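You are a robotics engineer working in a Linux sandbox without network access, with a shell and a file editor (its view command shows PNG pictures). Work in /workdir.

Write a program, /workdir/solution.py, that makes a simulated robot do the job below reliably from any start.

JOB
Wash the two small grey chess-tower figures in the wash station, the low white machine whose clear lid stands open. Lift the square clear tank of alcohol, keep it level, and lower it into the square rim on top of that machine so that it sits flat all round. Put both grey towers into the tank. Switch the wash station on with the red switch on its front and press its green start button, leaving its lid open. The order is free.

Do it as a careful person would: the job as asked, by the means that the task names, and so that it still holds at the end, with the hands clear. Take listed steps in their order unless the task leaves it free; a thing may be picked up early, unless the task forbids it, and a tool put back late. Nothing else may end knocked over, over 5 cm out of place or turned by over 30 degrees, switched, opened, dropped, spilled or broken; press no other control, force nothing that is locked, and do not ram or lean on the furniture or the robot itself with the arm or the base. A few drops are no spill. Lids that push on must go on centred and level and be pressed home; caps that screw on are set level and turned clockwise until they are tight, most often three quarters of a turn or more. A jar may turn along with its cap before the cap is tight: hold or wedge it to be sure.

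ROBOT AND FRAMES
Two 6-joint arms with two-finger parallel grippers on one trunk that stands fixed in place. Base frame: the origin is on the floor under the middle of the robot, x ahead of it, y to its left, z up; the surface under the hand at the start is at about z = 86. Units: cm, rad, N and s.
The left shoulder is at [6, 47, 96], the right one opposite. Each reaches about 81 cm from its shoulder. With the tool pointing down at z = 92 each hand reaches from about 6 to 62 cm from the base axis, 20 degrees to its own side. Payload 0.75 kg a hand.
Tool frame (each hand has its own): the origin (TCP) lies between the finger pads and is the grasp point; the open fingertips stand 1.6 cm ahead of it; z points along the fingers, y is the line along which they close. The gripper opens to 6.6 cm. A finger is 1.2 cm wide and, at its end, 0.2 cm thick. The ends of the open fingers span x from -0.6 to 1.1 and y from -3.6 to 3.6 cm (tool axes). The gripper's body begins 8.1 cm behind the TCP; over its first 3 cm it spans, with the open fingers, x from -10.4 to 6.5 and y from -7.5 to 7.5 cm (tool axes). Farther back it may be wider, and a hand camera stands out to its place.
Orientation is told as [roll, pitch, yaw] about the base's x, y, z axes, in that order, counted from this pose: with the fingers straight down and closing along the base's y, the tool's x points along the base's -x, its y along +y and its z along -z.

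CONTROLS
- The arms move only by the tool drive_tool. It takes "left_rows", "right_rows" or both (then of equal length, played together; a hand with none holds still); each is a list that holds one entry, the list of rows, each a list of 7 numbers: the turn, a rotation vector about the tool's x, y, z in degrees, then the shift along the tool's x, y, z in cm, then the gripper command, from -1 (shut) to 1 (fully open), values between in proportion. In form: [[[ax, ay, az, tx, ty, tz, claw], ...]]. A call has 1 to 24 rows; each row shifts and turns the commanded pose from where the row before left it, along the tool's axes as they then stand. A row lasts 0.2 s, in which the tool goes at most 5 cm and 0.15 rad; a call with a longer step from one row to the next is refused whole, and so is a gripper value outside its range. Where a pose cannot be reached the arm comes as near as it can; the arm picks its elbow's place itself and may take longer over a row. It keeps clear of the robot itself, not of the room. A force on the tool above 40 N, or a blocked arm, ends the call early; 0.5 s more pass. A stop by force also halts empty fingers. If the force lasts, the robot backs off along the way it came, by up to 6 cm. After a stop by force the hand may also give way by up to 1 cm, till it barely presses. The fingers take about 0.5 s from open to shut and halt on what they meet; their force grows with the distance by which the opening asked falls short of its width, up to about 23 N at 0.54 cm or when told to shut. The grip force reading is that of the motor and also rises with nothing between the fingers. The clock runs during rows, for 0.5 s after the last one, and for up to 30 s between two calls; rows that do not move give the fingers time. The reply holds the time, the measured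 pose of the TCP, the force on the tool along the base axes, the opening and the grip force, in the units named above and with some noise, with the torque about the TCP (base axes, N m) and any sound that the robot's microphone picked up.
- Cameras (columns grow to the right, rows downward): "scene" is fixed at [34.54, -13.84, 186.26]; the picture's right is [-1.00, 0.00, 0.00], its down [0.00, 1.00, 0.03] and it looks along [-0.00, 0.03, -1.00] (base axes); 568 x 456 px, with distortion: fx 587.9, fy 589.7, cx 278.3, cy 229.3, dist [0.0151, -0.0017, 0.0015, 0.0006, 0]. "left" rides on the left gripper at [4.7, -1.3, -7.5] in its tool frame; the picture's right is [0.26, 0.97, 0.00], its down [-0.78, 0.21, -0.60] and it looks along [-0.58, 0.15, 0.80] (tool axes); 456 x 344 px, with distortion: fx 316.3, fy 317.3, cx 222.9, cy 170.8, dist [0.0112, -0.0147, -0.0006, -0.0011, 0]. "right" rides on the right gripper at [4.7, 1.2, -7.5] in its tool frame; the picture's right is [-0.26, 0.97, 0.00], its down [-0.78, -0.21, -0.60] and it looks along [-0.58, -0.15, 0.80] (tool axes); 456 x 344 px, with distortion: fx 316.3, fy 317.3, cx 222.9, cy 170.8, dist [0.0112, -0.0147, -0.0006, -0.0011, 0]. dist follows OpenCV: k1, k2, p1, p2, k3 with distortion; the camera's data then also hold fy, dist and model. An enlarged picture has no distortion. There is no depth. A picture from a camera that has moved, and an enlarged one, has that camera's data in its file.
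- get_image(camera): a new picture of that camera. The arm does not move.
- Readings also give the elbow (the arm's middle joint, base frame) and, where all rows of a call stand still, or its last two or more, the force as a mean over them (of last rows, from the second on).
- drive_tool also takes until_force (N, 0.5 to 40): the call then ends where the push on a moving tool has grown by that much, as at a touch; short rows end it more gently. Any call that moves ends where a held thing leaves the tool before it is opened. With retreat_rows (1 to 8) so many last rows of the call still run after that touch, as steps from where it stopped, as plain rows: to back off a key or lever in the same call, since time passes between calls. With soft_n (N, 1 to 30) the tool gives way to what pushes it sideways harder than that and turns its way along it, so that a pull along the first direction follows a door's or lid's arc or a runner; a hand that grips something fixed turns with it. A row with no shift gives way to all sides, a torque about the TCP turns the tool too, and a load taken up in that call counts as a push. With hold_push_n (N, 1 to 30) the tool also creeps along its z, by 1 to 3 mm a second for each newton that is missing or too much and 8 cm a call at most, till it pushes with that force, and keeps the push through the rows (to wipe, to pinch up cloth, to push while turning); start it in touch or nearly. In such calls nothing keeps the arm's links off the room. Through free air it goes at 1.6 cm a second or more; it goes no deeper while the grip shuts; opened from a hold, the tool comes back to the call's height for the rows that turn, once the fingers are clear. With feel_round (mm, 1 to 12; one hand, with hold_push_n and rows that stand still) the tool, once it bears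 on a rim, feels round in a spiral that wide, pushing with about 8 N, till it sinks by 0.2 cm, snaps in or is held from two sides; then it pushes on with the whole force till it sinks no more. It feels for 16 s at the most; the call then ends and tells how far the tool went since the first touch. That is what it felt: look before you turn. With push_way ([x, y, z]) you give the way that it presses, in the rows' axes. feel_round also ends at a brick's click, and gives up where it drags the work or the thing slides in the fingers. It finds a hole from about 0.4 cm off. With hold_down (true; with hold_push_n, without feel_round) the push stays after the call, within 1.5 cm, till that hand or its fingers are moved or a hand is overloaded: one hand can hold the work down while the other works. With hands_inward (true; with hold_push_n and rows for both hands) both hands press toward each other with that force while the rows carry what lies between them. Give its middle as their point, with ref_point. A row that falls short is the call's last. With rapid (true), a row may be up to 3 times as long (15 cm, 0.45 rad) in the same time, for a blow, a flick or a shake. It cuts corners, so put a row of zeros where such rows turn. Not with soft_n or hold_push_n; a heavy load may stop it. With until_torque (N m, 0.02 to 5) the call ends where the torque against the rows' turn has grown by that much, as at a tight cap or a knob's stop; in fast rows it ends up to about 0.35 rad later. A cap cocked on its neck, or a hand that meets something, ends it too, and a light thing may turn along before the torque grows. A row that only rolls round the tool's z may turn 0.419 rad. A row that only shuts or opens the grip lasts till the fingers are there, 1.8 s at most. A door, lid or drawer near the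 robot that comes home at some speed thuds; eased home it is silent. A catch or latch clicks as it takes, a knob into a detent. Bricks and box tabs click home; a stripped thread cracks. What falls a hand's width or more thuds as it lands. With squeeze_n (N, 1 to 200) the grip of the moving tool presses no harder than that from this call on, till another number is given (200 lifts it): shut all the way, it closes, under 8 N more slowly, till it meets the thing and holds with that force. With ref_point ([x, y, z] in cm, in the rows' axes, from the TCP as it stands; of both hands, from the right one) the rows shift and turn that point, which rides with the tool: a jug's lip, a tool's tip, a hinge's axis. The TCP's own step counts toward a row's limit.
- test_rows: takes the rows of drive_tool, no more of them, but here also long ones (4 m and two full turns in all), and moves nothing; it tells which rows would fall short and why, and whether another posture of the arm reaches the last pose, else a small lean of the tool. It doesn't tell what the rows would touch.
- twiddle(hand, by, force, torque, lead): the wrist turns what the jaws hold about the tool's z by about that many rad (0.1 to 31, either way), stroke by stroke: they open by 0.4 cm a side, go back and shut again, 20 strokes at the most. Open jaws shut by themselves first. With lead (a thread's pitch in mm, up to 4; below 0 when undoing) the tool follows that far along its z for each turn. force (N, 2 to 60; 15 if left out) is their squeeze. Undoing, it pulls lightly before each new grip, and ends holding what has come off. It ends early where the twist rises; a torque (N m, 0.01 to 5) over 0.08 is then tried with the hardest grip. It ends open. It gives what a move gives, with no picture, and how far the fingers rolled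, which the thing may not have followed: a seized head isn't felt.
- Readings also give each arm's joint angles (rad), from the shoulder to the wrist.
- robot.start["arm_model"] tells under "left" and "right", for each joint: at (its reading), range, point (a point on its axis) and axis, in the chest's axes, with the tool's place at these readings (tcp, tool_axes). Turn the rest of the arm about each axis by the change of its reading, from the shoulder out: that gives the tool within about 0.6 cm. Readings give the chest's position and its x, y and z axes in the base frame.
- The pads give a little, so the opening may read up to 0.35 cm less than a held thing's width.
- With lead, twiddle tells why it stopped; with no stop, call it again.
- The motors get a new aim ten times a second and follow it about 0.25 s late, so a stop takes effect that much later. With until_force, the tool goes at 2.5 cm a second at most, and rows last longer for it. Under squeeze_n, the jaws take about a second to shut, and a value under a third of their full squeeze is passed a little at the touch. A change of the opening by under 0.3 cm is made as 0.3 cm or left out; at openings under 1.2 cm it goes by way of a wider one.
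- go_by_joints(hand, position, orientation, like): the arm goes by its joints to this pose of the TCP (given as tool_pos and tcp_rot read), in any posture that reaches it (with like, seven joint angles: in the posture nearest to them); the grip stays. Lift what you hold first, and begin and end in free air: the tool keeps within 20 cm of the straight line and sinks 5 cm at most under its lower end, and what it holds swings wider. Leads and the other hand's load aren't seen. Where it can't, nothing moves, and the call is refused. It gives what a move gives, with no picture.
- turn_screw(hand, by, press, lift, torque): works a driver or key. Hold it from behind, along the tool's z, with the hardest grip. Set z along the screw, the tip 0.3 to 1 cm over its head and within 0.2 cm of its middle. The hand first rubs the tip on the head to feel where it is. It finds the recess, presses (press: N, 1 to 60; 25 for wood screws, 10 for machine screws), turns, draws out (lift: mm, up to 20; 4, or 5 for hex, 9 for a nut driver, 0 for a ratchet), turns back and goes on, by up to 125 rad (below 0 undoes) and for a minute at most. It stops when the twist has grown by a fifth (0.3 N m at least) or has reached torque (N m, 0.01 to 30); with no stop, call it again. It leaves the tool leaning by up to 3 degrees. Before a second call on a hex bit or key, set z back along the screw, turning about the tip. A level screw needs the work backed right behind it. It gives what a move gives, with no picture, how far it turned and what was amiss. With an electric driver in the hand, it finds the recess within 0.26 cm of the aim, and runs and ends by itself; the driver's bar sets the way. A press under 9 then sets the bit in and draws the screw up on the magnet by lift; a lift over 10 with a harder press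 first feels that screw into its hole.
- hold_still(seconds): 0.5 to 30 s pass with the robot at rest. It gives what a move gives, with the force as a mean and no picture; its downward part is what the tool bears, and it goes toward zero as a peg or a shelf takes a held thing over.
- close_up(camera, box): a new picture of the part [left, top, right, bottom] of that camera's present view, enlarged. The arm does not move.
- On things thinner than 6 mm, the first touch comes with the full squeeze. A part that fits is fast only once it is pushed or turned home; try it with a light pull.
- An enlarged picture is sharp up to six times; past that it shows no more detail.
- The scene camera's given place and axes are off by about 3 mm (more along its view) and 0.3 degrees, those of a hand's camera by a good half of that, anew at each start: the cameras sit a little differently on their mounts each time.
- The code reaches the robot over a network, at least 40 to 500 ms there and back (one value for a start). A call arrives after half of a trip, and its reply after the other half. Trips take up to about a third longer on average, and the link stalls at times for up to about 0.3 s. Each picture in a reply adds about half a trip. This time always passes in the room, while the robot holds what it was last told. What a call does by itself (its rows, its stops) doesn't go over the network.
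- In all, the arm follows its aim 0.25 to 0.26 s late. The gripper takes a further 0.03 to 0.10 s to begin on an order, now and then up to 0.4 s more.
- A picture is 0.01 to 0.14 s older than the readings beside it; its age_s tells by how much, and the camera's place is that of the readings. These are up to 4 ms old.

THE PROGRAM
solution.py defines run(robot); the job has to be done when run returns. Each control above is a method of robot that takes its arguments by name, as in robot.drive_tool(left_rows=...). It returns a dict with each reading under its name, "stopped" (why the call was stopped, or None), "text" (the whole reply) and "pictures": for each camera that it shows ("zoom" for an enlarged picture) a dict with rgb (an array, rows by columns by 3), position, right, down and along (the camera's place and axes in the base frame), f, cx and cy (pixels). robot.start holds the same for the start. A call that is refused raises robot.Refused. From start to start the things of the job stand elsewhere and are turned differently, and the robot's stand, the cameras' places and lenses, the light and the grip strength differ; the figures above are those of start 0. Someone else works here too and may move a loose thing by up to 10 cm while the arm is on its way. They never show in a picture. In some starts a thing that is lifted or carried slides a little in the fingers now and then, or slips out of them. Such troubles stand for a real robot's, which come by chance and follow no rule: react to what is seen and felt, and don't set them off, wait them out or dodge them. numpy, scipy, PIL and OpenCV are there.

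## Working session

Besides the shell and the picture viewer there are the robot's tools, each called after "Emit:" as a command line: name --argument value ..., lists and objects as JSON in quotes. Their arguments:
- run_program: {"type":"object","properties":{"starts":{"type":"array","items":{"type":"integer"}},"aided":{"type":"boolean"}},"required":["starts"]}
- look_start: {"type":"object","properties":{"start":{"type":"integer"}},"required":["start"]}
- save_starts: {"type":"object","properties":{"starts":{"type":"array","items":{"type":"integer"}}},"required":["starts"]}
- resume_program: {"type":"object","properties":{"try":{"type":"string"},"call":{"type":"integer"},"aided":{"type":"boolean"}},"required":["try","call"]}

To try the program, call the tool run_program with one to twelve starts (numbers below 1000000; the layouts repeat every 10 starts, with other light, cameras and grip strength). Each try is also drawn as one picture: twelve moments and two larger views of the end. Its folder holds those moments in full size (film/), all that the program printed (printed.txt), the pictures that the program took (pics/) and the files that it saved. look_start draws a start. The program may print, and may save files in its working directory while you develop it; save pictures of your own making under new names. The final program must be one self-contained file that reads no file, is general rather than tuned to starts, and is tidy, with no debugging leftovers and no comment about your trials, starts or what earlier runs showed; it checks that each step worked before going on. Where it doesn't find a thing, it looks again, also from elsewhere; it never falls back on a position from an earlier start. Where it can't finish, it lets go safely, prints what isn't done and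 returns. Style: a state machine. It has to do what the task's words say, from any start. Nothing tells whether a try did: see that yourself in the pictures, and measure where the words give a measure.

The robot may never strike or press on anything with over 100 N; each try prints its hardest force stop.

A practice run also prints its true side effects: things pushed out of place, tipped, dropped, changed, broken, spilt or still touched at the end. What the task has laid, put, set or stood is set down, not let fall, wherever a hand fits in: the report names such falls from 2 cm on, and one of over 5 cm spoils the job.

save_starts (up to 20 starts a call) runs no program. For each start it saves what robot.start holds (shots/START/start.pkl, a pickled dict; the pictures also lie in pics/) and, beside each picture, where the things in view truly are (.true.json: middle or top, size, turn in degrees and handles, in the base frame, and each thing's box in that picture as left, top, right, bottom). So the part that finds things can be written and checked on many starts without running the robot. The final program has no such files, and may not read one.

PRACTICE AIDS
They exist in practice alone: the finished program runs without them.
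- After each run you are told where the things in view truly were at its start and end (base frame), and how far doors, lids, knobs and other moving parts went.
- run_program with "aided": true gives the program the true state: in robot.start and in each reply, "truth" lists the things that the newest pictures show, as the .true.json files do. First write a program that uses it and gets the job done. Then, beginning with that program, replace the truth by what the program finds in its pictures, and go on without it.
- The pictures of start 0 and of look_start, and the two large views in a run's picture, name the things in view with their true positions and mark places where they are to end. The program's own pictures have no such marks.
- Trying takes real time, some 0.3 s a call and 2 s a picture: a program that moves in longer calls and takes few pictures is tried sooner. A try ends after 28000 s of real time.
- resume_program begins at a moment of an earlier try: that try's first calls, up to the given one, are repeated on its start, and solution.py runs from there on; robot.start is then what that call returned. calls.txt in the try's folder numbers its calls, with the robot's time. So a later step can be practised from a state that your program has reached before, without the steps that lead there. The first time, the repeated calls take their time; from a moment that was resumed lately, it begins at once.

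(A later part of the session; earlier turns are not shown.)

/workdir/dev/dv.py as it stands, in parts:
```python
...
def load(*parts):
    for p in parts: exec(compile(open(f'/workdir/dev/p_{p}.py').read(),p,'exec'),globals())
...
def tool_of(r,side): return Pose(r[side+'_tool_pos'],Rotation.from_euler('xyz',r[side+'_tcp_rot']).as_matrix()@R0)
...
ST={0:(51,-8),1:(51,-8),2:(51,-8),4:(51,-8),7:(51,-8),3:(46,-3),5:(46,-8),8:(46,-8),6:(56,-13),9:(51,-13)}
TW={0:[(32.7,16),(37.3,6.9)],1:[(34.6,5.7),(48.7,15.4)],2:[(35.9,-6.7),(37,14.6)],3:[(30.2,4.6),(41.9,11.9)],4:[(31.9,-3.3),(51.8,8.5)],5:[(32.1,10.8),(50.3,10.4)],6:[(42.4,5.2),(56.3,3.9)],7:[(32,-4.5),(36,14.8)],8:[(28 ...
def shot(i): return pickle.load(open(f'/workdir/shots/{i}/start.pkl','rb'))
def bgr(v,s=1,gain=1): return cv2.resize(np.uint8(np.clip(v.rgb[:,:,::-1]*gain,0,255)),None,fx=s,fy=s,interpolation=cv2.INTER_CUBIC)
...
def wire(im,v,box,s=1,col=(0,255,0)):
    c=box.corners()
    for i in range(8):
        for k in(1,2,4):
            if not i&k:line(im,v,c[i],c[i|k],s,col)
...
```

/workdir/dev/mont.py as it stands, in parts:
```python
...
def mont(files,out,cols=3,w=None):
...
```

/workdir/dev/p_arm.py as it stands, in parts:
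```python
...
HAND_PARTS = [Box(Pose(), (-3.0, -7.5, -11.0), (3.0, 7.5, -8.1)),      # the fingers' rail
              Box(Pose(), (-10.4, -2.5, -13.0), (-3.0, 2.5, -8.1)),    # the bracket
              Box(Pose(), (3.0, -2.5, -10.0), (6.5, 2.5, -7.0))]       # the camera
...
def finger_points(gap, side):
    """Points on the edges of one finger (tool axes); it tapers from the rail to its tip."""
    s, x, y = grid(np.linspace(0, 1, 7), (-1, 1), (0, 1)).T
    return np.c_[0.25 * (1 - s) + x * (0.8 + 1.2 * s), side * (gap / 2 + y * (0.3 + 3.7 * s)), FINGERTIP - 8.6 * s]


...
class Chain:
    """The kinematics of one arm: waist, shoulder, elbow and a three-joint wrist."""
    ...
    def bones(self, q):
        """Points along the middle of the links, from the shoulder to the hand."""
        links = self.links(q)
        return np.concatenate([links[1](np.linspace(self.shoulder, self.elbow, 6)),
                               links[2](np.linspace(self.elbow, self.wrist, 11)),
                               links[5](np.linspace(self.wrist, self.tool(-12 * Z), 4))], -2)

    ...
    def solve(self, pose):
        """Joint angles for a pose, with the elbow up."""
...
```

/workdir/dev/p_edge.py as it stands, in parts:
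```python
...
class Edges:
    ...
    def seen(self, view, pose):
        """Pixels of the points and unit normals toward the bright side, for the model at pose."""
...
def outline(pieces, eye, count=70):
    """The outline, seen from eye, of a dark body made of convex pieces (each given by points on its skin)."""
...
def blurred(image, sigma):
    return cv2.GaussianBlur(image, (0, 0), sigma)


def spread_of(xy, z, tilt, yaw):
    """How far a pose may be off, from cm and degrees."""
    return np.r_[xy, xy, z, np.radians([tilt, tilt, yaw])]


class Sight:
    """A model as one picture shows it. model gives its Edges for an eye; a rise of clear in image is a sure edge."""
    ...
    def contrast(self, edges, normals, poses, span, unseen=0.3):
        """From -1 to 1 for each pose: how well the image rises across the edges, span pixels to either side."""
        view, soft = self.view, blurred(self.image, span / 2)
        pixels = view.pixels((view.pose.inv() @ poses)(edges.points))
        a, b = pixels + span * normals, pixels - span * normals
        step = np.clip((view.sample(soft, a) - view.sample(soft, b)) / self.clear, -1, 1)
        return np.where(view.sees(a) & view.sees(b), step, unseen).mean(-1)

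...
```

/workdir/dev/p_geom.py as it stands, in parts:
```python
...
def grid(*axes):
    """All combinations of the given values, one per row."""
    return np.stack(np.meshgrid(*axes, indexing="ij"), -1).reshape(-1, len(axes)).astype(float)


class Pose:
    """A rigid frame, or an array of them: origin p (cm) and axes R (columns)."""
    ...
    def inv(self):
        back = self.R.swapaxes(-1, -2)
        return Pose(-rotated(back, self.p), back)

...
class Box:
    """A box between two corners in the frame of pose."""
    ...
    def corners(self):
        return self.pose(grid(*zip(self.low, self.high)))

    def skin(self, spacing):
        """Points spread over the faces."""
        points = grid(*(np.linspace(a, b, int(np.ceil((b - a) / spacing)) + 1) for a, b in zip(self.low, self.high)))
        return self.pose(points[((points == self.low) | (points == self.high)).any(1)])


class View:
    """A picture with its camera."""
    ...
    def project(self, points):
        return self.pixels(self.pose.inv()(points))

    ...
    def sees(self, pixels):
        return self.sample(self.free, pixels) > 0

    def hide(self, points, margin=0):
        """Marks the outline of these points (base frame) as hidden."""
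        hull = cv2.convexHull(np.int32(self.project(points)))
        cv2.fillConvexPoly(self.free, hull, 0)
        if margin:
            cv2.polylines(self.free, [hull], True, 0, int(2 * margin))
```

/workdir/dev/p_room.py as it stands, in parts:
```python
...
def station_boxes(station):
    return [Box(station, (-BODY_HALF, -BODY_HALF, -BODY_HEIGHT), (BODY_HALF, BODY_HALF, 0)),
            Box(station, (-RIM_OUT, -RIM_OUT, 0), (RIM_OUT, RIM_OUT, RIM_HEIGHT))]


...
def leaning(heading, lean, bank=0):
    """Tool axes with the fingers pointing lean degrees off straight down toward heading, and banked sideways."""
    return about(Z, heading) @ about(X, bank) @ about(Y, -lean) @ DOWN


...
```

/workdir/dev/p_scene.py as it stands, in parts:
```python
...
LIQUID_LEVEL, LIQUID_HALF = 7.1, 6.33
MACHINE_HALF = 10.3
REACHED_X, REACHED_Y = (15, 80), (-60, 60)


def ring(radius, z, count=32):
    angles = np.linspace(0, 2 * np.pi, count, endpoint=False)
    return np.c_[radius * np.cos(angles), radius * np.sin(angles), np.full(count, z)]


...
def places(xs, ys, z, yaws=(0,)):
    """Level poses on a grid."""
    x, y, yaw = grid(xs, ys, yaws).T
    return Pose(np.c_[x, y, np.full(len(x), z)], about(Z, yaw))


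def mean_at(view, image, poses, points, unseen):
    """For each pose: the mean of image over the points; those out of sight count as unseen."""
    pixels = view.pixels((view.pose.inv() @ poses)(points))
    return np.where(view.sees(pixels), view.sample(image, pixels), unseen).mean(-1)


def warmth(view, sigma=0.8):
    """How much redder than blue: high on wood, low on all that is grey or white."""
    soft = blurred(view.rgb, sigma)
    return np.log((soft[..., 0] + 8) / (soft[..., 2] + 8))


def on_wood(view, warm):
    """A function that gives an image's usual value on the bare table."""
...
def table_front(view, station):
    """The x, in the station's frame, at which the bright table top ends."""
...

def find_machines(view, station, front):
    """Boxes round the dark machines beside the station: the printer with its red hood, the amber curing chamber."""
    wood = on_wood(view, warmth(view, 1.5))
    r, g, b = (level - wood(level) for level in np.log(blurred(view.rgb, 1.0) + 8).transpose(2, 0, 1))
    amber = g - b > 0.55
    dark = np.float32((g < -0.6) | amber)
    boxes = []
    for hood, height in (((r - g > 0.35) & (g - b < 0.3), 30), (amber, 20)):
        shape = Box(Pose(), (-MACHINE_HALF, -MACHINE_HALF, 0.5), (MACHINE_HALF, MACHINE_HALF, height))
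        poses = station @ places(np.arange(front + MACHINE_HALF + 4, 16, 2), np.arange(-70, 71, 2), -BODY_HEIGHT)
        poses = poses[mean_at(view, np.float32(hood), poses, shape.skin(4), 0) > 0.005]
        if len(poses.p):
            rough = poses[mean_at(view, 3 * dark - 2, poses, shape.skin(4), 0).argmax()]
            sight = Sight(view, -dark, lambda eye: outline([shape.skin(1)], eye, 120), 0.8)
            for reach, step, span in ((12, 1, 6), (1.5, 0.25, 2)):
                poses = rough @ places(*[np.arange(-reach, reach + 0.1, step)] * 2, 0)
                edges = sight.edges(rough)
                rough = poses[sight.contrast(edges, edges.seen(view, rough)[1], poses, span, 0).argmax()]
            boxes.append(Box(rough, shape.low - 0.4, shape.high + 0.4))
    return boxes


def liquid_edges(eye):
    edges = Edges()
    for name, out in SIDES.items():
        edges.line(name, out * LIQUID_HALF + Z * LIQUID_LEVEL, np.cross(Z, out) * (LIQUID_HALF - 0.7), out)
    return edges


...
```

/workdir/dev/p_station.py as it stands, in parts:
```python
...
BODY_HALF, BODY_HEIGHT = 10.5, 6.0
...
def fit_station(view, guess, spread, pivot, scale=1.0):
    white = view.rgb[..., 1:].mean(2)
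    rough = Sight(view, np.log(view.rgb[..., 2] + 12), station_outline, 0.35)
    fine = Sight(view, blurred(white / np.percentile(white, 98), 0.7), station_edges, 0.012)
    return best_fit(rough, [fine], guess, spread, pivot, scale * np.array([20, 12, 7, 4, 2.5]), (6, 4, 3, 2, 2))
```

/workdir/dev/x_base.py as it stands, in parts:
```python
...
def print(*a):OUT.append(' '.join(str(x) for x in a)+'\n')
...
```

View /workdir/start0/pics/000_scene.png

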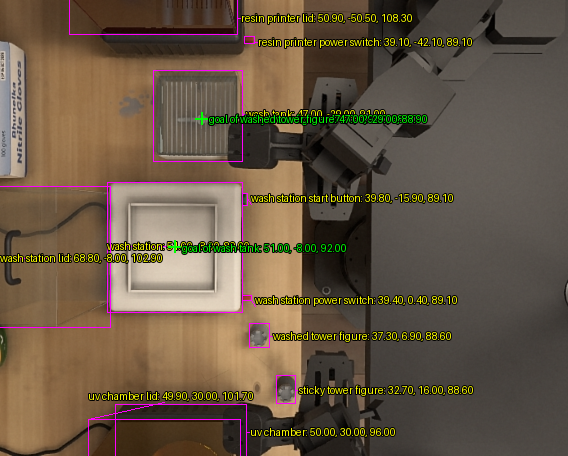

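```bash
cd /workdir/dev; cat mont.py c9.py c10.py c7.py c4.py c5.py; python -c "
import json
d=json.load(open('/workdir/shots/4/pics/000_scene.true.json')) if __import__('os').path.exists('/workdir/shots/4/pics/000_scene.true.json') else None
print(json.dumps(d)[:3500])"; ls /workdir/shots/4 /workdir/shots/4/pics
```

```text
import sys,cv2,numpy as np
def mont(files,out,cols=3,w=None):
    ims=[cv2.imread(f) if isinstance(f,str) else f for f in files]
    if w: ims=[cv2.resize(i,(w,int(i.shape[0]*w/i.shape[1])),interpolation=cv2.INTER_AREA if w<i.shape[1] else cv2.INTER_CUBIC) for i in ims]
    H=max(i.shape[0] for i in ims);W=max(i.shape[1] for i in ims)
    rows=(len(ims)+cols-1)//cols
    m=np.zeros((rows*H,cols*W,3),np.uint8)
    for k,i in enumerate(ims):
        i=i.copy()
        if isinstance(files[k],str): cv2.putText(i,files[k].split('/')[-1][:-4],(3,14),0,0.45,(0,255,255),1)
        m[k//cols*H:k//cols*H+i.shape[0],k%cols*W:k%cols*W+i.shape[1]]=i
    cv2.imwrite(out,m)
if __name__=='__main__':
    mont(sys.argv[3:],'/workdir/dev/m.png',int(sys.argv[1]),int(sys.argv[2]) or None)
from dv import *
import dv
C=[]
for i in range(20):
    st=shot(i);v=View(st['pictures']['scene'])
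    for side in('left','right'):
        T=tool_of(st,side);[v.hide(T(b.corners()),4) for b in HAND_PARTS]
    G=Pose([*ST[i%10],92]);S=fit_station(v,G,spread_of(1,.01,.01,1),G.p,.3).pose;fr=table_front(v,S);K=spot_tank(v,S,fr);C.append((v,S,K))
    M=find_machines(v,S,fr);print(i,[m and S.inv()(m.pose.p)[:2] for m in M],S.inv()(K.p)[:2],K.yaw.round())
for mix in(.4,):
  for lev,half in((7.1,6.33),):
    dv.MIX,dv.LIQUID_LEVEL,dv.LIQUID_HALF=mix,lev,half;R=[]
    for v,S,K in C:
        f=fit_tank(v,K,spread_of(1,.01,.01,6),K.p);R.append([*(S.inv()(f.pose.p)[:2]-[-4,-21]),wrapped(f.pose.yaw,90),f.share])
    R=np.array(R);print(mix,lev,half,np.median(R,0),np.sort(abs(R),0)[[10,-2,-1],:3].T.ravel(),np.sort(R[:,3])[:3])
from dv import *
ims=[]
for i in(0,1,2,4,8,9,14,15):
    view=v=View(shot(i)['pictures']['scene']);soft, warm = np.log(blurred(view.rgb, 1.5) + 8), warmth(view, 1.5);wood=on_wood(v,warm)
    G=Pose([*ST[i%10],92]);S=fit_station(v,G,spread_of(1,.01,.01,1),G.p,.3).pose
    im=np.uint8(np.clip(np.stack([(soft[...,2]-wood(soft[...,2]))*150+200,(soft[...,1]-soft[...,2]-wood(soft[...,1]-soft[...,2]))*200+100,(soft[...,0]-soft[...,1]-wood(soft[...,0]-soft[...,1]))*200+100],-1),0,255))
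    a=bgr(v,1,1.3)
    for B in(Box(S,(-10.5,-53,-6),(10.5,-32,24)),Box(S,(-10.5,27.5,-6),(10.5,48.5,14))):wire(a,v,B)
    ims+=[a,im]
mont(ims,'m.png',4,480)
from dv import *
ims=[]
for i in range(20):
    t0=time.time();st=shot(i);v=View(st['pictures']['scene']);sx,sy=ST[i%10]
    for side in('left','right'):
        T=tool_of(st,side);v.hide(T(np.vstack([HAND_SKIN,finger_points(6.6,1),finger_points(6.6,-1)])),4)
    G=spot_station(v);t1=time.time();f=fit_station(v,G,spread_of(1,.01,.01,4),G.p,.3);S=f.pose;fr=table_front(v,S);t2=time.time()
    M={k:find_machine(v,S,**m) for k,m in MACHINES.items()};t3=time.time();K=spot_tank(v,S,fr);t4=time.time();g=K and fit_tank(v,K,spread_of(1,.01,.01,6),K.p)
    print(i,G.p[:2]-[sx,sy],'%.0f'%G.yaw,S.p[:2]-[sx,sy],'%.1f %.2f'%(S.yaw,f.share),fr,[m and S.inv()(m.p)[:2] for m in M.values()],K and (S.inv()(K.p)[:2],K.yaw.round(),S.inv()(g.pose.p)[:2]-[-4,-21],g.pose.yaw.round(1),g.share.round(2)),np.diff([t0,t1,t2,t3,t4,time.time()]).round(1))
    im=show(v,[f]+[g]*bool(g),1,str(i))
    for k,m in M.items():
        if m:h,b,t=MACHINES[k]['hood'];wire(im,v,Box(m,(-h,-h,b),(h,h,t)))
    ims.append(im)
mont(ims,'m.png',5,390)
from dv import *
ims=[];G=[]
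for run,ns in (('008',[15,44,69]),('011',[18,42,71,98,6,7])):
  L=logof(run);P={l['n']:l for l in pics(L)};e={}
  for side in('left','right'):
    l=[l for l in pics(L,['calib'],[side])][0];v=view_of(l);T=tool_of(l['last'],side);hide_fingers(v,T,6.6);S=Pose([*ST[4 if run=='008' else 9],92])
    f=fit_station(v,S,spread_of(.6,.6,3,3),T.p);e[side]=(S@f.pose.inv()@T).minus(T);print(run,side,f.share,e[side])
  for n in ns:
    l=P[n];v=view_of(l);side=l['kw']['camera']
    if side!='scene':
        T=tool_of(l['last'],side);hide_fingers(v,T,6.6);v.pose=T.nudged(e[side])@T.inv()@v.pose
    tw=min((t for t in l['r']['truth'] if 'tower' in t['name']),key=lambda t:np.linalg.norm(v.project(np.array([t['centre']]))[0]-[v.size[0]/2,100 if side!='scene' else 228]))
    K=Pose([*tw['centre'][:2],86]);s=Sight(v,warmth(v,1.2),tower_outline,.25);s2=Sight(v,warmth(v,1.2),tower_outline,.025)
    t0=time.time();f=best_fit(s,[s2],K,spread_of(.8,.4,.5,.01),K.p,[24,12,6,3],(6,4,4),.7);print(run,n,f.share,f.pose.minus(K)[:3],time.time()-t0)
    u=v.project(K([[0,0,2.6]]))[0];im=show(v,[f],3);c=np.int32(u*3);im=cv2.copyMakeBorder(im,300,300,300,300,0);ims.append(cv2.convertScaleAbs(im[c[1]+60:c[1]+540,c[0]+100:c[0]+500],alpha=1.4))
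mont(ims,'m.png',5)
from dv import *
import dv
ims=[];out=[]
for run,ns,e0 in (('011',[178,181,197,202,205,225,228],np.r_[-.05,-1.5,.0,.097,.062,.019]),('008',[163,166],np.r_[0.16,-0.19,0.04,0.01,-0.03,0.01])):
  L=logof(run);P={l['n']:l for l in pics(L)}
  for n in ns:
    l=P[n];v=view_of(l);T=tool_of(l['last'],'right');hide_fingers(v,T,l['last']['right_finger_gap']);v.pose=T.nudged(e0)@T.inv()@v.pose;T1=T.nudged(e0)
    tr={t['name']:t for t in l['r']['truth']};t=tr['wash station'];S=Pose([*t['centre'][:2],92],about(Z,t['yaw']+90));dv.SLID=1.4*(n>190)
    if run=='008':S=Pose([*ST[4],92]);print(t['centre'],t['yaw']);S=Pose([*t['centre'][:2],92],about(Z,t['yaw']+90))
    c,ch,a=(SWITCH_OFF-dv.SLID*Y,RED,1.2) if n<200 and run=='011' else (BUTTON_FACE,GREEN,3.1)
    sp=coloured_spot(v,ch,S(c),a);G=S.shifted(sp-S(c))
    f=fit_panel(v,G,spread_of(.5,.5,2,2),sp);e=(S@f.pose.inv()@T1).minus(T);print(run,n,T.p,'%.2f'%f.share,f.visible.sum(),e[:3],np.degrees(e[3:]),f.doubt[:3],{str(k):round(float(f.miss[(f.names==k)&f.visible].mean()),1) for k in set(f.names[f.visible])})
    out.append((run,n,l['last']['right_joint angles'],e))
    im=show(v,[f],2);ims.append(cv2.convertScaleAbs(im[80:400,150:800],alpha=1.5))
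mont(ims[:9],'m.png',3);pickle.dump(out,open('pf.pkl','wb'))
{"time_s": 0.0, "things": [{"name": "wash tank", "centre": [47.0, -29.0, 91.0], "size": [13.0, 13.0, 10.0], "yaw": 180.0, "tilt": 0, "foot_top_z": [86.0, 96.0], "box": [255, 325, 341, 416]}, {"name": "wash station tank seat", "top": [51.0, -8.0, 92.0], "size": [1.2, 1.2], "yaw": -90.0}, {"name": "sticky tower figure", "centre": [31.9, -3.3, 88.6], "size": [3.4, 3.2, 5.3], "yaw": -113.0, "tilt": 0, "foot_top_z": [86.0, 91.3], "box": [254, 212, 271, 230]}, {"name": "washed tower figure", "centre": [51.8, 8.5, 88.6], "size": [3.4, 3.2, 5.3], "yaw": 52.0, "tilt": 0, "foot_top_z": [86.0, 91.3], "box": [360, 185, 379, 205]}, {"name": "wash station power switch", "centre": [39.4, 0.4, 89.1], "handles": [[39.2, 0.4, 89.1]], "moves": "slides", "axis": [0.0, -1.0, 0.0], "now": 0.0, "shut_open": [0.0, 1.4], "box": [299, 210, 306, 216]}, {"name": "wash station start button", "centre": [39.8, -15.9, 89.1], "handles": [[39.5, -15.9, 89.1]], "moves": "slides", "axis": [1.0, 0.0, 0.0], "now": -0.0, "shut_open": [0.0, 0.3], "box": [278, 286, 284, 296]}, {"name": "uv chamber start button", "centre": [39.1, 21.6, 89.1], "handles": [[38.8, 21.6, 89.1]], "moves": "slides", "axis": [1.0, 0.0, 0.0], "now": -0.0, "shut_open": [0.0, 0.3], "box": [328, 113, 333, 122]}, {"name": "uv chamber lid", "centre": [49.9, 30.0, 101.7], "handles": [[37.6, 30.0, 97.0]], "moves": "turns", "axis": [0.0, 1.0, 0.0], "pivot": [60.0, 30.0, 92.4], "now": -0.0, "shut_open": [0.0, 92.0], "box": [334, -4, 484, 150]}, {"name": "wash station", "centre": [51.0, -8.0, 89.6], "size": [21.0, 21.5, 7.2], "yaw": -90.0, "tilt": 0, "foot_top_z": [86.0, 93.2], "box": [281, 205, 412, 335]}, {"name": "resin printer power switch", "centre": [39.1, -42.1, 89.1], "handles":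 [[38.9, -42.1, 89.1]], "moves": "slides", "axis": [0.0, -1.0, 0.0], "now": 0.0, "shut_open": [0.0, 1.4], "box": [234, 416, 242, 423]}, {"name": "resin printer lid", "centre": [50.9, -50.5, 108.3], "handles": [[38.1, -50.5, 100.0]], "moves": "turns", "axis": [0.0, 1.0, 0.0], "pivot": [61.5, -50.5, 95.4], "now": -0.0, "shut_open": [0.0, 92.0], "box": [234, 426, 354, 463]}, {"name": "uv chamber", "centre": [50.0, 30.0, 96.0], "size": [22.0, 21.0, 20.0], "yaw": -90.0, "tilt": 0, "foot_top_z": [86.0, 106.0], "box": [327, 29, 431, 161]}, {"name": "wash station lid", "centre": [68.8, -8.0, 102.9], "handles": [[66.9, -8.0, 115.6]], "moves": "turns", "axis": [0.0, 1.0, 0.0], "pivot": [61.5, -8.0, 92.4], "now": 92.0, "shut_open": [0.0, 92.0], "box": [386, 230, 518, 363]}, {"name": "uv chamber power switch", "centre": [38.7, 38.9, 89.1], "handles": [[38.4, 38.9, 89.1]], "moves": "slides", "axis": [0.0, -1.0, 0.0], "now": 0.0, "shut_open": [0.0, 1.4], "box": [347, 39, 354, 46]}]}
/workdir/shots/4:
pics
start.pkl

/workdir/shots/4/pics:
000_left.json
000_left.png
000_left.true.json
000_right.json
000_right.png
000_right.true.json
000_scene.json
000_scene.png
000_scene.true.json
```

```bash
cd /workdir/dev; python -c "
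from dv import *
ims=[]
for i in range(10):
    v=View(shot(i)['pictures']['scene']);im=bgr(v,1,1.2);cv2.putText(im,str(i),(3,14),0,.6,(0,255,255),2);ims.append(im)
mont(ims,'m.png',4,480)"
```

```text
(no output)
```

View /workdir/dev/m.png

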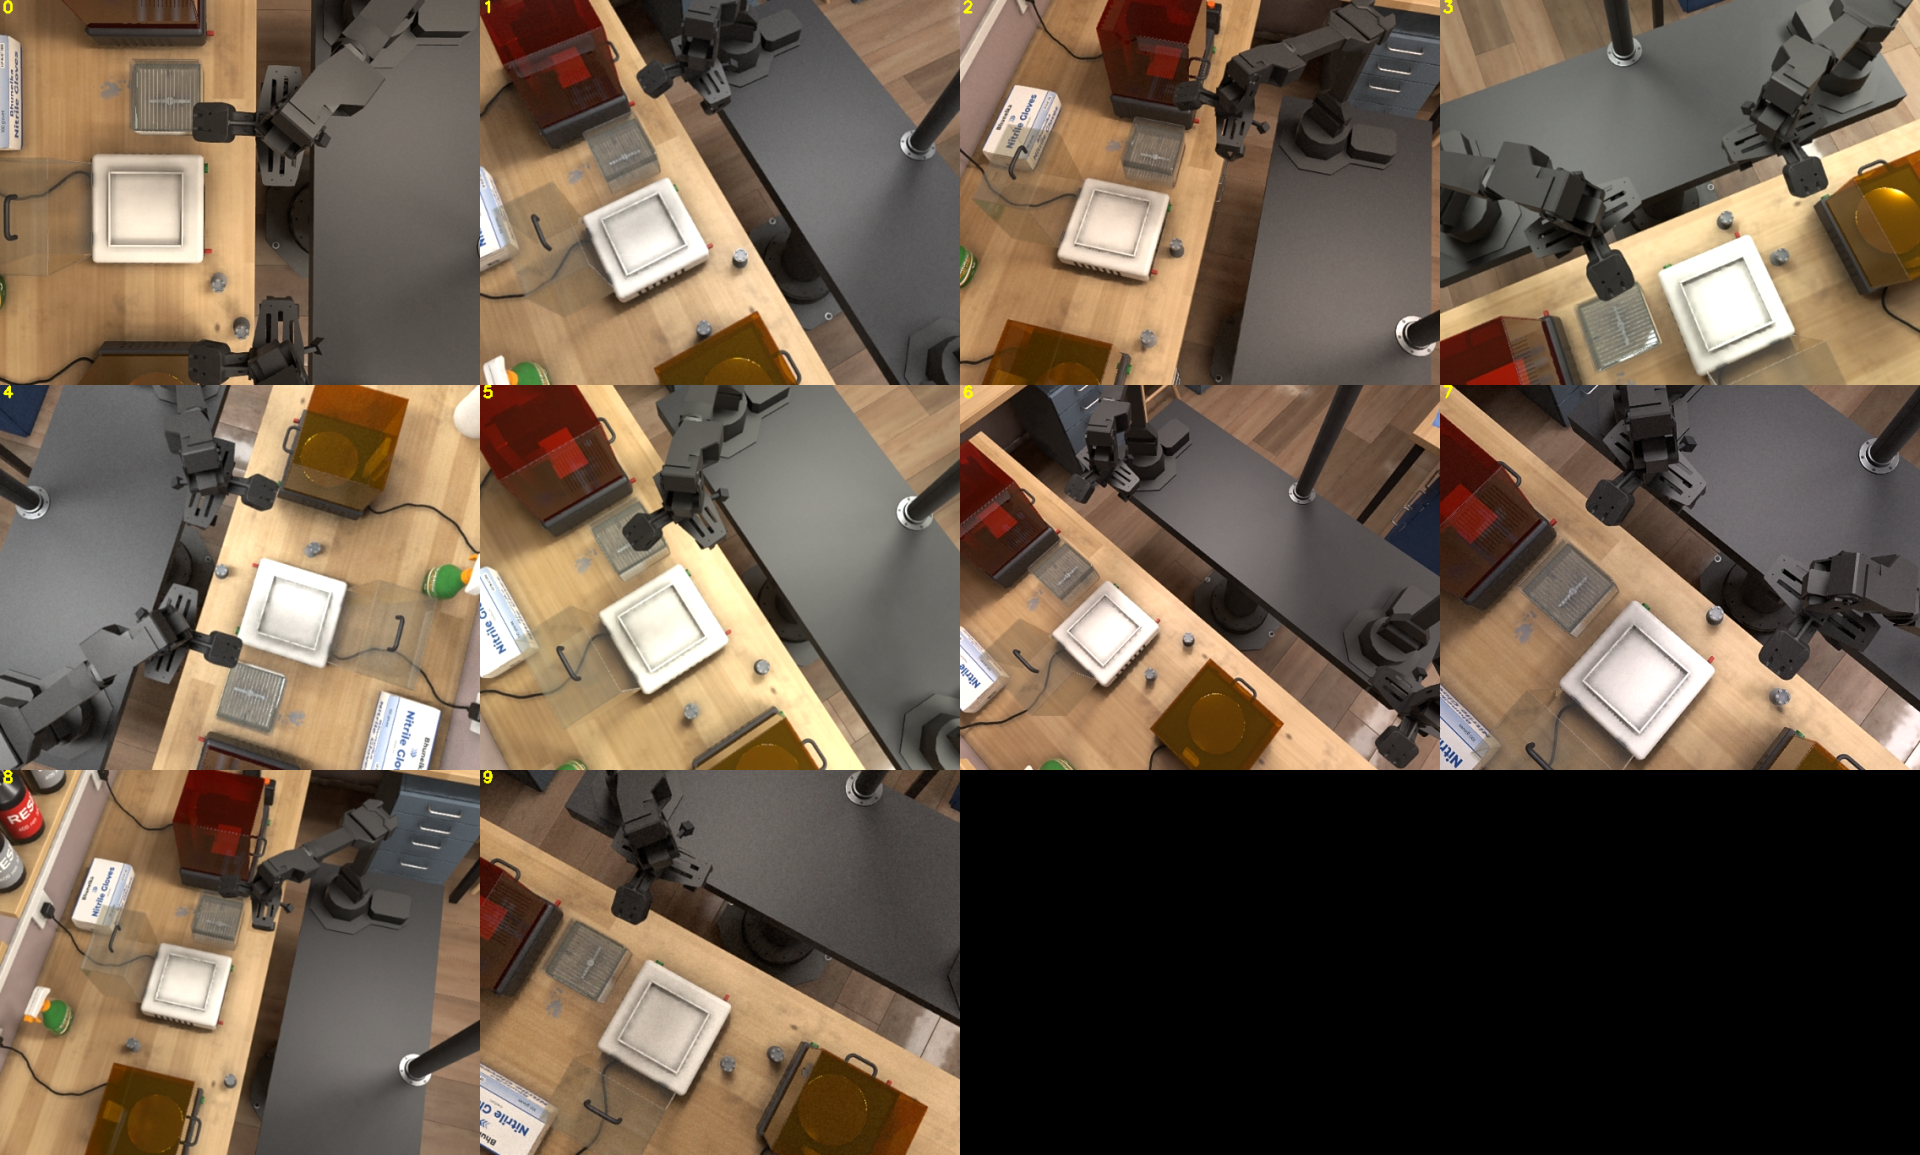

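```bash
cd /workdir/dev; python - <<'E'
s=open('p_scene.py').read()
a=s.index('def find_machines');b=s.index('def liquid_edges')
s=s[:a]+'''def find_machines(view, station, front):
    """Boxes round the dark machines to both sides of the station: the red printer, the amber curing chamber."""
    wood = on_wood(view, warmth(view, 1.5))
    r, g, b = (level - wood(level) for level in np.log(blurred(view.rgb, 1.0) + 8).transpose(2, 0, 1))
    red, amber = (r - g > 0.35) & (g - b < 0.3), g - b > 0.55
    dark = np.float32((g < -0.6) | amber)
    boxes = []
    for side in (1, -1):
        poses = station @ places(np.arange(front + MACHINE_HALF + 4, 16, 2), side * np.arange(22, 71, 2), -BODY_HEIGHT)
        found = []
        for hood, height in ((np.float32(red), 30), (np.float32(amber), 20)):
            shape = Box(Pose(), (-MACHINE_HALF, -MACHINE_HALF, 0.5), (MACHINE_HALF, MACHINE_HALF, height))
            mark = mean_at(view, 3 * dark - 2 + hood, poses, shape.skin(4), 0)
            found.append((mark.max(), poses[mark.argmax()], shape))
        mark, pose, shape = max(found, key=lambda machine: machine[0])
        if mark > 0.04:
            sight = Sight(view, -dark, lambda eye: outline([shape.skin(1)], eye, 120), 0.8)
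            for reach, step, span in ((12, 1, 6), (1.5, 0.25, 2)):
                poses = pose @ places(*[np.arange(-reach, reach + 0.1, step)] * 2, 0)
                edges = sight.edges(pose)
                pose = poses[sight.contrast(edges, edges.seen(view, pose)[1], poses, span, 0).argmax()]
            boxes.append(Box(pose, shape.low - 0.4, shape.high + 0.4))
    return boxes


'''+s[b:]
open('p_scene.py','w').write(s)
E
cat > c9.py <<'E'
from dv import *
import dv
def scene_view(st):
    v=View(st['pictures']['scene'])
    for side in('left','right'):
        T=tool_of(st,side);[v.hide(T(b.corners()),4) for b in HAND_PARTS]
        ch=Chain(st,side);B=ch.bones(ch.solve(T))
        for a,b in zip(B,B[1:]):v.hide(np.vstack([a+4.5*np.r_[np.eye(3),-np.eye(3)],b+4.5*np.r_[np.eye(3),-np.eye(3)]]))
    return v
if __name__=='__main__':
  for i in range(20):
    st=shot(i);v=scene_view(st)
    G=Pose([*ST[i%10],92]);S=fit_station(v,G,spread_of(1,.01,.01,1),G.p,.3).pose;fr=table_front(v,S)
    t0=time.time();M=find_machines(v,S,fr);print(i,[(S.inv()(m.pose.p)[:2],m.high[2].round()) for m in M],round(time.time()-t0,1))
E
python c9.py
```

```text
0 [(array([-0.7 , 37.25]), np.float64(20.0)), (array([ -0.2 , -42.25]), np.float64(20.0))] 0.2
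1 [(array([-0.45, 38.25]), np.float64(20.0)), (array([  0.05, -44.5 ]), np.float64(30.0))] 0.2
2 [(array([-0.95, 38.  ]), np.float64(20.0)), (array([  4.55, -42.5 ]), np.float64(30.0))] 0.2
3 [(array([-0.45, 36.  ]), np.float64(20.0)), (array([ -0.2 , -42.75]), np.float64(30.0))] 0.2
4 [(array([-0.95, 37.  ]), np.float64(20.0)), (array([ -0.45, -42.5 ]), np.float64(20.0))] 0.2
5 [(array([-0.45, 37.5 ]), np.float64(20.0)), (array([  0.3, -42.5]), np.float64(30.0))] 0.2
6 [(array([-0.7 , 38.25]), np.float64(20.0)), (array([  0.05, -43.25]), np.float64(30.0))] 0.2
7 [(array([-0.45, 37.25]), np.float64(20.0)), (array([  0.05, -42.  ]), np.float64(30.0))] 0.2
8 [(array([-0.7, 38. ]), np.float64(20.0)), (array([  2.3, -42.5]), np.float64(30.0))] 0.3
9 [(array([-0.2, 37.5]), np.float64(20.0)), (array([  0.05, -42.25]), np.float64(30.0))] 0.2
10 [(array([-0.7 , 37.75]), np.float64(20.0)), (array([  0.05, -42.5 ]), np.float64(30.0))] 0.3
11 [(array([-0.45, 37.5 ]), np.float64(20.0)), (array([  0.3, -42.5]), np.float64(30.0))] 0.3
12 [(array([-0.45, 38.5 ]), np.float64(20.0)), (array([  0.05, -42.75]), np.float64(30.0))] 0.3
13 [(array([-0.45, 36.25]), np.float64(20.0)), (array([  0.8 , -42.25]), np.float64(30.0))] 0.3
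14 [(array([-0.7, 37.5]), np.float64(20.0)), (array([  1.3 , -42.75]), np.float64(30.0))] 0.3
15 [(array([-0.7 , 37.75]), np.float64(20.0)), (array([  6.55, -52.  ]), np.float64(30.0))] 0.3
16 [(array([-0.45, 37.5 ]), np.float64(20.0)), (array([  0.05, -42.  ]), np.float64(30.0))] 0.3
17 [(array([-0.2, 37.5]), np.float64(20.0)), (array([  2.8, -42. ]), np.float64(30.0))] 0.3
18 [(array([-0.2 , 37.25]), np.float64(20.0)), (array([ -0.2, -42. ]), np.float64(30.0))] 0.3
19 [(array([-1.2 , 37.75]), np.float64(20.0)), (array([  0.8, -42. ]), np.float64(30.0))] 0.3
```

```bash
cd /workdir/dev; cat > c10.py <<'E'
from dv import *
from c9 import scene_view
ims=[]
for i in(0,1,2,4,15,17):
    view=v=scene_view(shot(i))
    wood = on_wood(view, warmth(view, 1.5))
    r, g, b = (level - wood(level) for level in np.log(blurred(view.rgb, 1.0) + 8).transpose(2, 0, 1))
    red, amber = (r - g > 0.35) & (g - b < 0.3), g - b > 0.55
    G=Pose([*ST[i%10],92]);S=fit_station(v,G,spread_of(1,.01,.01,1),G.p,.3).pose
    im=np.uint8(np.stack([g<-.6,amber,red],-1)*255*np.where(v.free,1,.4)[...,None]);a=bgr(v,1,1.3)
    for B in(Box(S,(-10.5,-53,-6),(10.5,-32,24)),Box(S,(-10.5,27.5,-6),(10.5,48.5,14))):wire(a,v,B)
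    for B in find_machines(v,S,table_front(v,S)):wire(im,v,B,1,(255,255,255))
    ims+=[a,im]
mont(ims,'m.png',4,420)
E
python c10.py
```

```text
(no output)
```

View /workdir/dev/m.png

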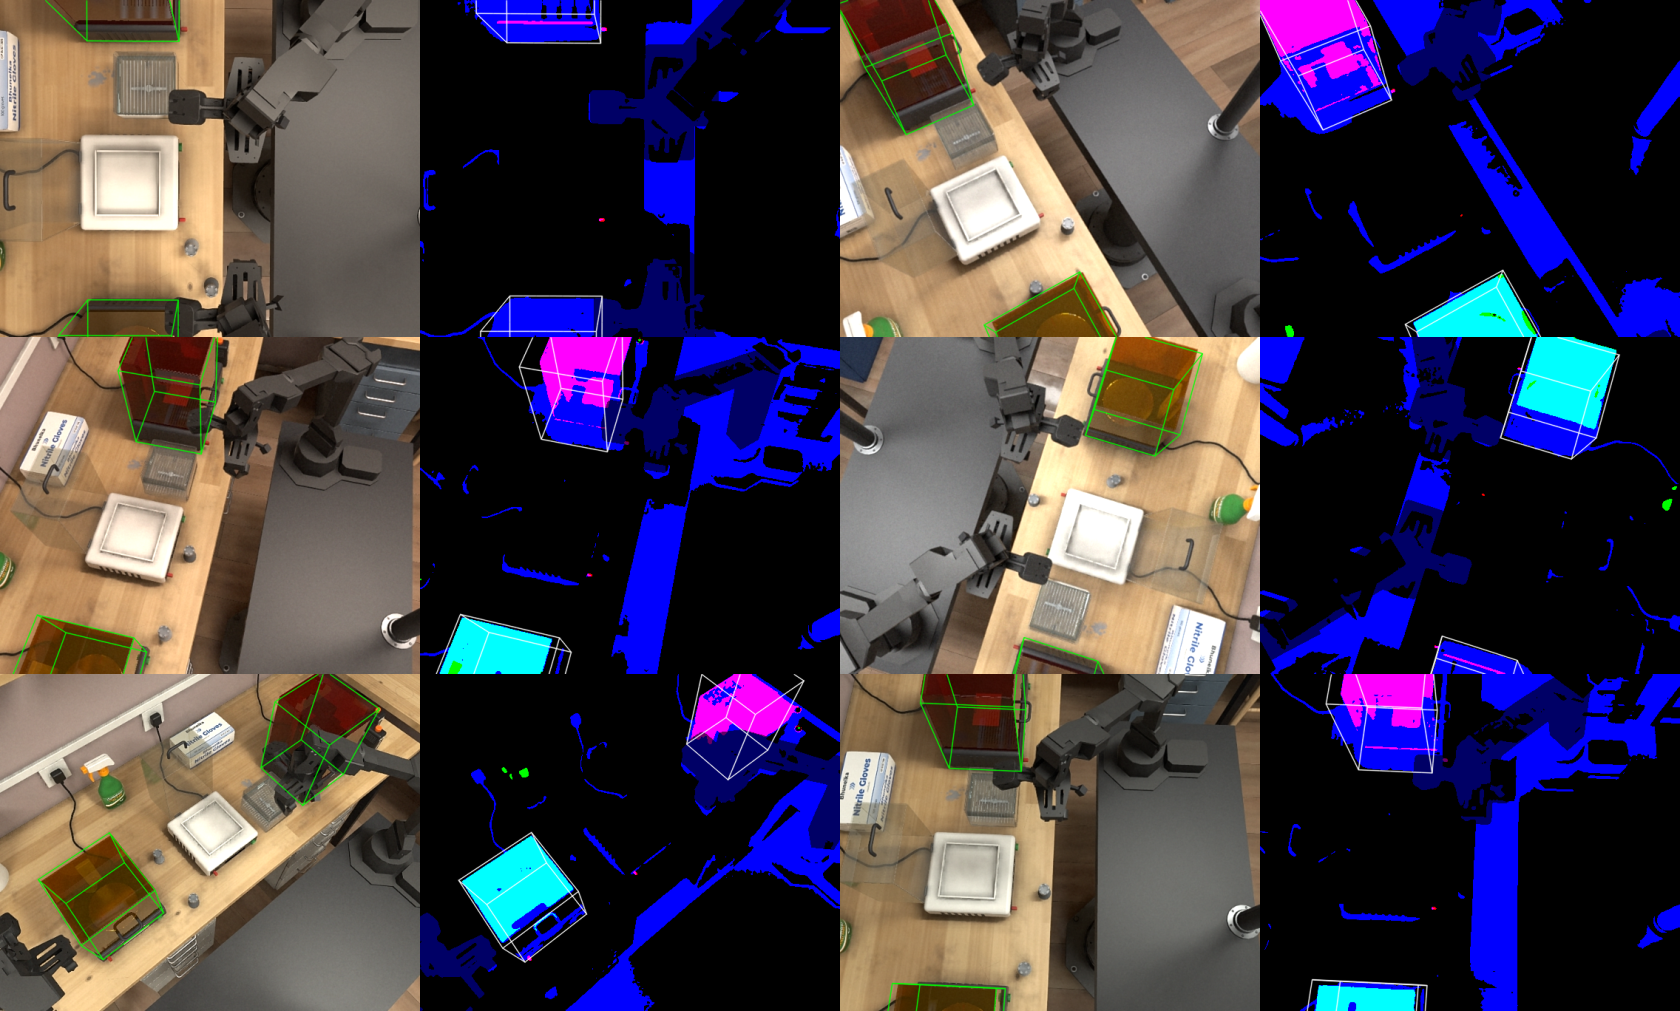

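```bash
cd /workdir/dev; cat > c11.py <<'E'
from dv import *
V=[];ch=None
for i in range(20):
    st=shot(i);v=View(st['pictures']['scene']);V.append(v);print(i,v.pose.p,v.f[0].round(),tool_of(st,'left').p,tool_of(st,'right').p,st['chest position'])
C={s:Chain(st,s) for s in('left','right')}
print(C['left'].shoulder,C['left'].low,C['left'].high)
def hide_arm(v,ch,T):
    [v.hide(T(b.corners()),4) for b in HAND_PARTS];v.hide(T(np.vstack([finger_points(6.6,1),finger_points(6.6,-1)])))
    B=ch.bones(ch.solve(T))
    for a,b in zip(B,B[1:]):v.hide(np.vstack([a+4.5*np.r_[np.eye(3),-np.eye(3)],b+4.5*np.r_[np.eye(3),-np.eye(3)]]))
for p,h,l in(((20,36,112),35,10),((16,25,105),60,10),((12,22,104),75,15),((14,20,102),70,30),((12,18,100),80,35)):
    out=[]
    for i,v in enumerate(V):
        v.free[:]=1;W=Pose([*ST[i%10],0])(grid(np.arange(-20,11,2),np.arange(-32,28,2),[86,94]));n0=v.sees(v.project(W))
        for s,k in(('left',1),('right',-1)):hide_arm(v,C[s],Pose([p[0],k*p[1],p[2]],leaning(-k*h,l)))
        out.append(int(100*(n0&~v.sees(v.project(W))).mean()))
    print(p,out,C['left'].solve(Pose(p,leaning(-h,l))))
E
python c11.py
```

```text
0 [ 34.54 -13.84 186.26] 588.0 [ 27.83   8.39 114.56] [ 28.27 -21.26 114.71] [-0.01, -0.0, 96.0]
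1 [ 53.9   30.05 191.56] 573.0 [ 29.99  47.02 115.78] [ 30.08 -18.69 114.7 ] [0.01, 0.01, 96.0]
2 [ 22.67  30.34 194.08] 566.0 [ 30.03  46.95 115.84] [ 27.81 -21.99 114.74] [-0.0, -0.01, 96.0]
3 [ 46.77 -14.75 184.34] 536.0 [ 27.21  10.11 114.6 ] [ 29.4  -19.73 117.86] [0.0, -0.01, 95.99]
4 [ 38.73 -16.55 190.08] 496.0 [ 28.35   6.5  114.51] [ 29.57 -19.53 114.73] [-0.0, -0.01, 96.02]
5 [ 42.65   7.57 196.42] 569.0 [ 30.05  47.01 115.85] [ 31.06 -17.17 114.69] [0.02, -0.01, 96.01]
6 [ 58.55  22.05 195.44] 455.0 [ 30.04  47.04 115.82] [ 30.68 -28.4  114.8 ] [0.0, -0.01, 96.01]
7 [ 48.93  -0.04 183.39] 574.0 [ 28.31   6.42 114.5 ] [ 27.61 -22.23 114.69] [-0.01, -0.01, 96.01]
8 [ 22.2   34.95 228.43] 612.0 [ 30.02  46.96 115.82] [ 27.76 -22.08 114.71] [0.0, 0.0, 96.01]
9 [ 47.56  -3.86 198.65] 604.0 [ 30.04  47.   116.9 ] [ 27.78 -22.06 116.89] [-0.01, -0.01, 96.0]
10 [ 27.06  10.47 197.74] 561.0 [ 30.02  47.03 116.92] [ 28.12 -21.52 117.56] [-0.0, 0.01, 95.99]
11 [ 48.73  -3.49 188.68] 493.0 [ 27.75   8.6  114.6 ] [ 30.06 -18.77 114.64] [0.02, 0.01, 96.0]
12 [ 51.12 -21.66 218.84] 612.0 [ 28.     7.66 114.6 ] [ 27.88 -21.92 117.58] [-0.01, 0.02, 96.0]
13 [ 50.29  -5.17 183.54] 612.0 [ 28.2    7.02 114.58] [ 29.46 -19.68 114.68] [0.0, -0.01, 96.0]
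14 [  7.57  15.61 194.13] 538.0 [ 30.06  46.95 115.82] [ 31.25 -27.88 114.75] [-0.01, -0.01, 96.01]
15 [  4.42  29.   191.  ] 486.0 [ 30.04  47.03 115.86] [ 29.26 -20.11 114.73] [0.01, 0.0, 95.99]
16 [ 54.74   1.37 198.34] 612.0 [ 30.03  47.05 115.84] [ 26.82 -23.08 114.77] [0.01, -0.02, 95.99]
17 [ 30.35  19.08 197.04] 579.0 [ 30.04  46.96 115.84] [ 30.57 -17.97 114.64] [-0.0, -0.0, 96.0]
18 [ 34.13  18.68 196.31] 577.0 [ 30.05  46.96 115.83] [ 28.69 -20.75 114.7 ] [0.0, 0.01, 95.98]
19 [ 29.04  15.8  199.39] 592.0 [ 30.06  47.01 115.79] [ 32.63 -32.09 114.76] [-0.0, 0.0, 95.99]
[ 6.02 47.   95.99] [-3.05 -1.82  0.03 -3.05 -1.83 -3.05] [3.05 1.22 3.11 3.05 2.2  3.05]
(20, 36, 112) [0, 0, 0, 0, 0, 0, 0, 0, 0, 0, 0, 0, 0, 0, 0, 0, 0, 0, 0, 0] [ 0.68 -0.69  1.96 -0.01  1.69  0.07]
(16, 25, 105) [0, 0, 0, 0, 0, 0, 0, 0, 0, 0, 0, 0, 0, 0, 0, 3, 0, 0, 0, 0] [ 1.16 -0.5   2.09 -0.02  1.38  0.12]
(12, 22, 104) [0, 0, 0, 0, 0, 0, 0, 0, 0, 0, 0, 0, 0, 0, 0, 0, 0, 0, 0, 0] [ 1.34 -0.51  2.14 -0.01  1.25  0.03]
(14, 20, 102) [0, 0, 0, 0, 0, 0, 0, 0, 0, 0, 0, 0, 0, 0, 0, 0, 0, 0, 0, 0] [ 1.32 -0.58  2.32 -0.06  0.88  0.12]
(12, 18, 100) [0, 0, 0, 0, 0, 0, 0, 0, 0, 0, 0, 0, 0, 0, 0, 0, 0, 0, 0, 0] [ 1.35 -0.55  2.4   0.04  0.68 -0.07]
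```

```bash
cd /workdir/dev; python - <<'E'
s=open('p_scene.py').read()
s=s.replace('''        found = []
        for hood, height in ((np.float32(red), 30), (np.float32(amber), 20)):
            shape = Box(Pose(), (-MACHINE_HALF, -MACHINE_HALF, 0.5), (MACHINE_HALF, MACHINE_HALF, height))
            mark = mean_at(view, 3 * dark - 2 + hood, poses, shape.skin(4), 0)
            found.append((mark.max(), poses[mark.argmax()], shape))
        mark, pose, shape = max(found, key=lambda machine: machine[0])
        if mark > 0.04:
''','''        mark = mean_at(view, 3 * dark - 2, poses, CHAMBER.skin(4), 0)
        pose = poses[mark.argmax()]
        if mark.max() > 0.04:
            shape = PRINTER if mean_at(view, np.float32(red) - amber, pose, CHAMBER.skin(0.5), 0) > 0.003 else CHAMBER
''')
s=s.replace("MACHINE_HALF = 10.3\n","""MACHINE_HALF = 10.3
PRINTER, CHAMBER = (Box(Pose(), (-MACHINE_HALF, -MACHINE_HALF, 0.5), (MACHINE_HALF, MACHINE_HALF, top)) for top in (30, 20))
""")
s+='''

def spot_towers(view, station, front):
    """Roughly, the likeliest first: the middles of small grey things on the table."""
    warm, light = warmth(view, 1.0), blurred(view.rgb[..., 1], 1.0)
    wood = on_wood(view, warm)
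    grey = np.clip((wood(warm) - warm) / 0.35, 0, 1) * (light < 1.25 * wood(light))
    xs, ys = np.arange(front + 1, 20, 0.5), np.arange(-45, 45, 0.5)
    poses = station @ places(xs, ys, 2.2 - BODY_HEIGHT)
    inside = np.vstack([ring(1.0, 0, 8), ring(0.4, 0, 4)])
    mark = mean_at(view, grey, poses, inside, 0) - mean_at(view, grey, poses, ring(3.4, 0, 16), 0.1)
    spots = []
    while mark.max() > 0.25 and len(spots) < 6:
        spots.append(poses.p[mark.argmax()])
        print(round(mark.max(),2),end=' ')
        mark[np.linalg.norm(poses.p - spots[-1], axis=1) < 3.2] = 0
    return spots
'''
open('p_scene.py','w').write(s)
E
cat > c12.py <<'E'
from dv import *
from c9 import scene_view
for i in range(20):
    st=shot(i);v=scene_view(st)
    G=Pose([*ST[i%10],92]);S=fit_station(v,G,spread_of(1,.01,.01,1),G.p,.3).pose;fr=table_front(v,S)
    M=find_machines(v,S,fr);K=S@Pose([-4,-21,-6])
    for B in M+station_boxes(S)+[Box(K,(-6.5,-6.5,0),(6.5,6.5,10))]:v.hide(B.corners(),1)
    sp=spot_towers(v,S,fr);print('|',i,[int(m.high[2]) for m in M],[(G@S.inv())(p)[:2].round(1).tolist() for p in sp],TW[i%10])
E
python c12.py
```

```text
0.97 0.9 0.72 0.5 0.43 0.3 | 0 [20, 30] [[37.5, 7.0], [58.5, -31.0], [32.5, 14.5], [64.0, -14.5], [64.0, -1.0], [64.0, -8.5]] [(32.7, 16), (37.3, 6.9)]
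0.91 0.83 0.64 0.48 0.38 0.31 | 1 [20, 30] [[48.5, 15.0], [59.0, -30.5], [35.0, 6.5], [63.0, -14.0], [63.0, -6.5], [70.5, -11.0]] [(34.6, 5.7), (48.7, 15.4)]
0.94 0.88 0.87 0.35 0.34 | 2 [20, 30] [[37.5, 14.5], [58.5, -30.5], [35.5, -6.5], [64.5, -14.0], [41.5, -42.0]] [(35.9, -6.7), (37, 14.6)]
0.99 0.97 0.56 0.37 | 3 [20, 30] [[42.0, 12.5], [30.0, 5.0], [58.0, -9.5], [58.0, 3.5]] [(30.2, 4.6), (41.9, 11.9)]
0.96 0.84 0.69 0.44 0.34 0.32 | 4 [20, 30] [[52.0, 9.0], [58.5, -31.5], [32.0, -3.5], [63.5, -14.5], [63.5, -3.5], [63.5, -10.5]] [(31.9, -3.3), (51.8, 8.5)]
0.96 0.96 0.82 0.5 0.35 | 5 [20, 30] [[32.0, 11.0], [50.0, 10.5], [54.0, -31.0], [58.5, -14.0], [58.0, -1.5]] [(32.1, 10.8), (50.3, 10.4)]
0.96 0.92 0.76 0.42 0.28 | 6 [20, 30] [[56.5, 4.0], [42.0, 5.0], [64.0, -35.5], [68.0, -19.0], [68.0, -9.5]] [(42.4, 5.2), (56.3, 3.9)]
0.95 0.84 0.84 0.56 0.35 0.33 | 7 [20, 30] [[36.0, 15.0], [59.0, -31.0], [31.5, -5.0], [63.0, -14.0], [63.0, -0.5], [36.5, 32.0]] [(32, -4.5), (36, 14.8)]
1.0 0.92 0.84 0.3 0.29 0.29 | 8 [20, 30] [[56.0, 11.5], [28.0, 15.0], [53.5, -30.5], [59.0, -3.0], [33.0, 28.0], [59.0, -14.0]] [(28.2, 15), (56.3, 11.5)]
1.0 0.96 0.83 0.64 0.5 0.49 | 9 [20, 30] [[51.5, 2.5], [45.0, 10.5], [59.0, -36.0], [34.0, -34.5], [63.0, -19.5], [34.5, -31.0]] [(44.7, 10.4), (51.5, 2.5)]
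0.94 0.89 0.88 0.52 0.26 | 10 [20, 30] [[37.0, 7.0], [33.0, 16.0], [58.5, -31.0], [64.0, -14.5], [64.0, -5.5]] [(32.7, 16), (37.3, 6.9)]
0.98 0.97 0.8 0.48 0.31 | 11 [20, 30] [[48.5, 15.0], [34.5, 5.5], [59.0, -31.0], [63.0, -14.0], [63.0, 0.0]] [(34.6, 5.7), (48.7, 15.4)]
0.93 0.92 0.82 0.56 0.42 0.36 | 12 [20, 30] [[37.0, 15.0], [36.0, -6.5], [59.0, -31.5], [63.0, -14.5], [63.0, -1.0], [70.5, -2.0]] [(35.9, -6.7), (37, 14.6)]
0.99 0.93 0.81 0.32 | 13 [20, 30] [[41.5, 12.5], [29.5, 5.0], [54.0, -26.0], [57.0, -9.0]] [(30.2, 4.6), (41.9, 11.9)]
0.98 0.89 0.69 0.3 | 14 [20, 30] [[52.0, 8.5], [32.0, -3.5], [58.5, -30.5], [65.0, -14.5]] [(31.9, -3.3), (51.8, 8.5)]
0.95 0.89 0.72 0.29 | 15 [20, 30] [[50.5, 10.0], [32.0, 10.5], [53.5, -30.0], [60.5, -14.0]] [(32.1, 10.8), (50.3, 10.4)]
1.0 0.93 0.82 0.49 0.32 0.28 | 16 [20, 30] [[56.5, 4.0], [42.5, 5.5], [64.0, -36.0], [68.0, -19.5], [68.0, -6.0], [71.5, -19.0]] [(42.4, 5.2), (56.3, 3.9)]
0.95 0.95 0.88 0.64 0.46 0.42 | 17 [20, 30] [[32.0, -4.5], [36.0, 14.5], [58.5, -30.5], [41.5, -45.0], [64.0, -14.0], [40.5, -49.0]] [(32, -4.5), (36, 14.8)]
1.0 0.89 0.82 0.44 0.42 0.35 | 18 [20, 30] [[56.5, 11.5], [28.5, 15.0], [54.0, -30.5], [34.0, 28.0], [34.0, 21.5], [64.5, -12.0]] [(28.2, 15), (56.3, 11.5)]
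0.97 0.95 0.81 0.32 | 19 [20, 30] [[51.0, 2.5], [44.5, 10.5], [58.5, -35.5], [64.0, -18.5]] [(44.7, 10.4), (51.5, 2.5)]
```

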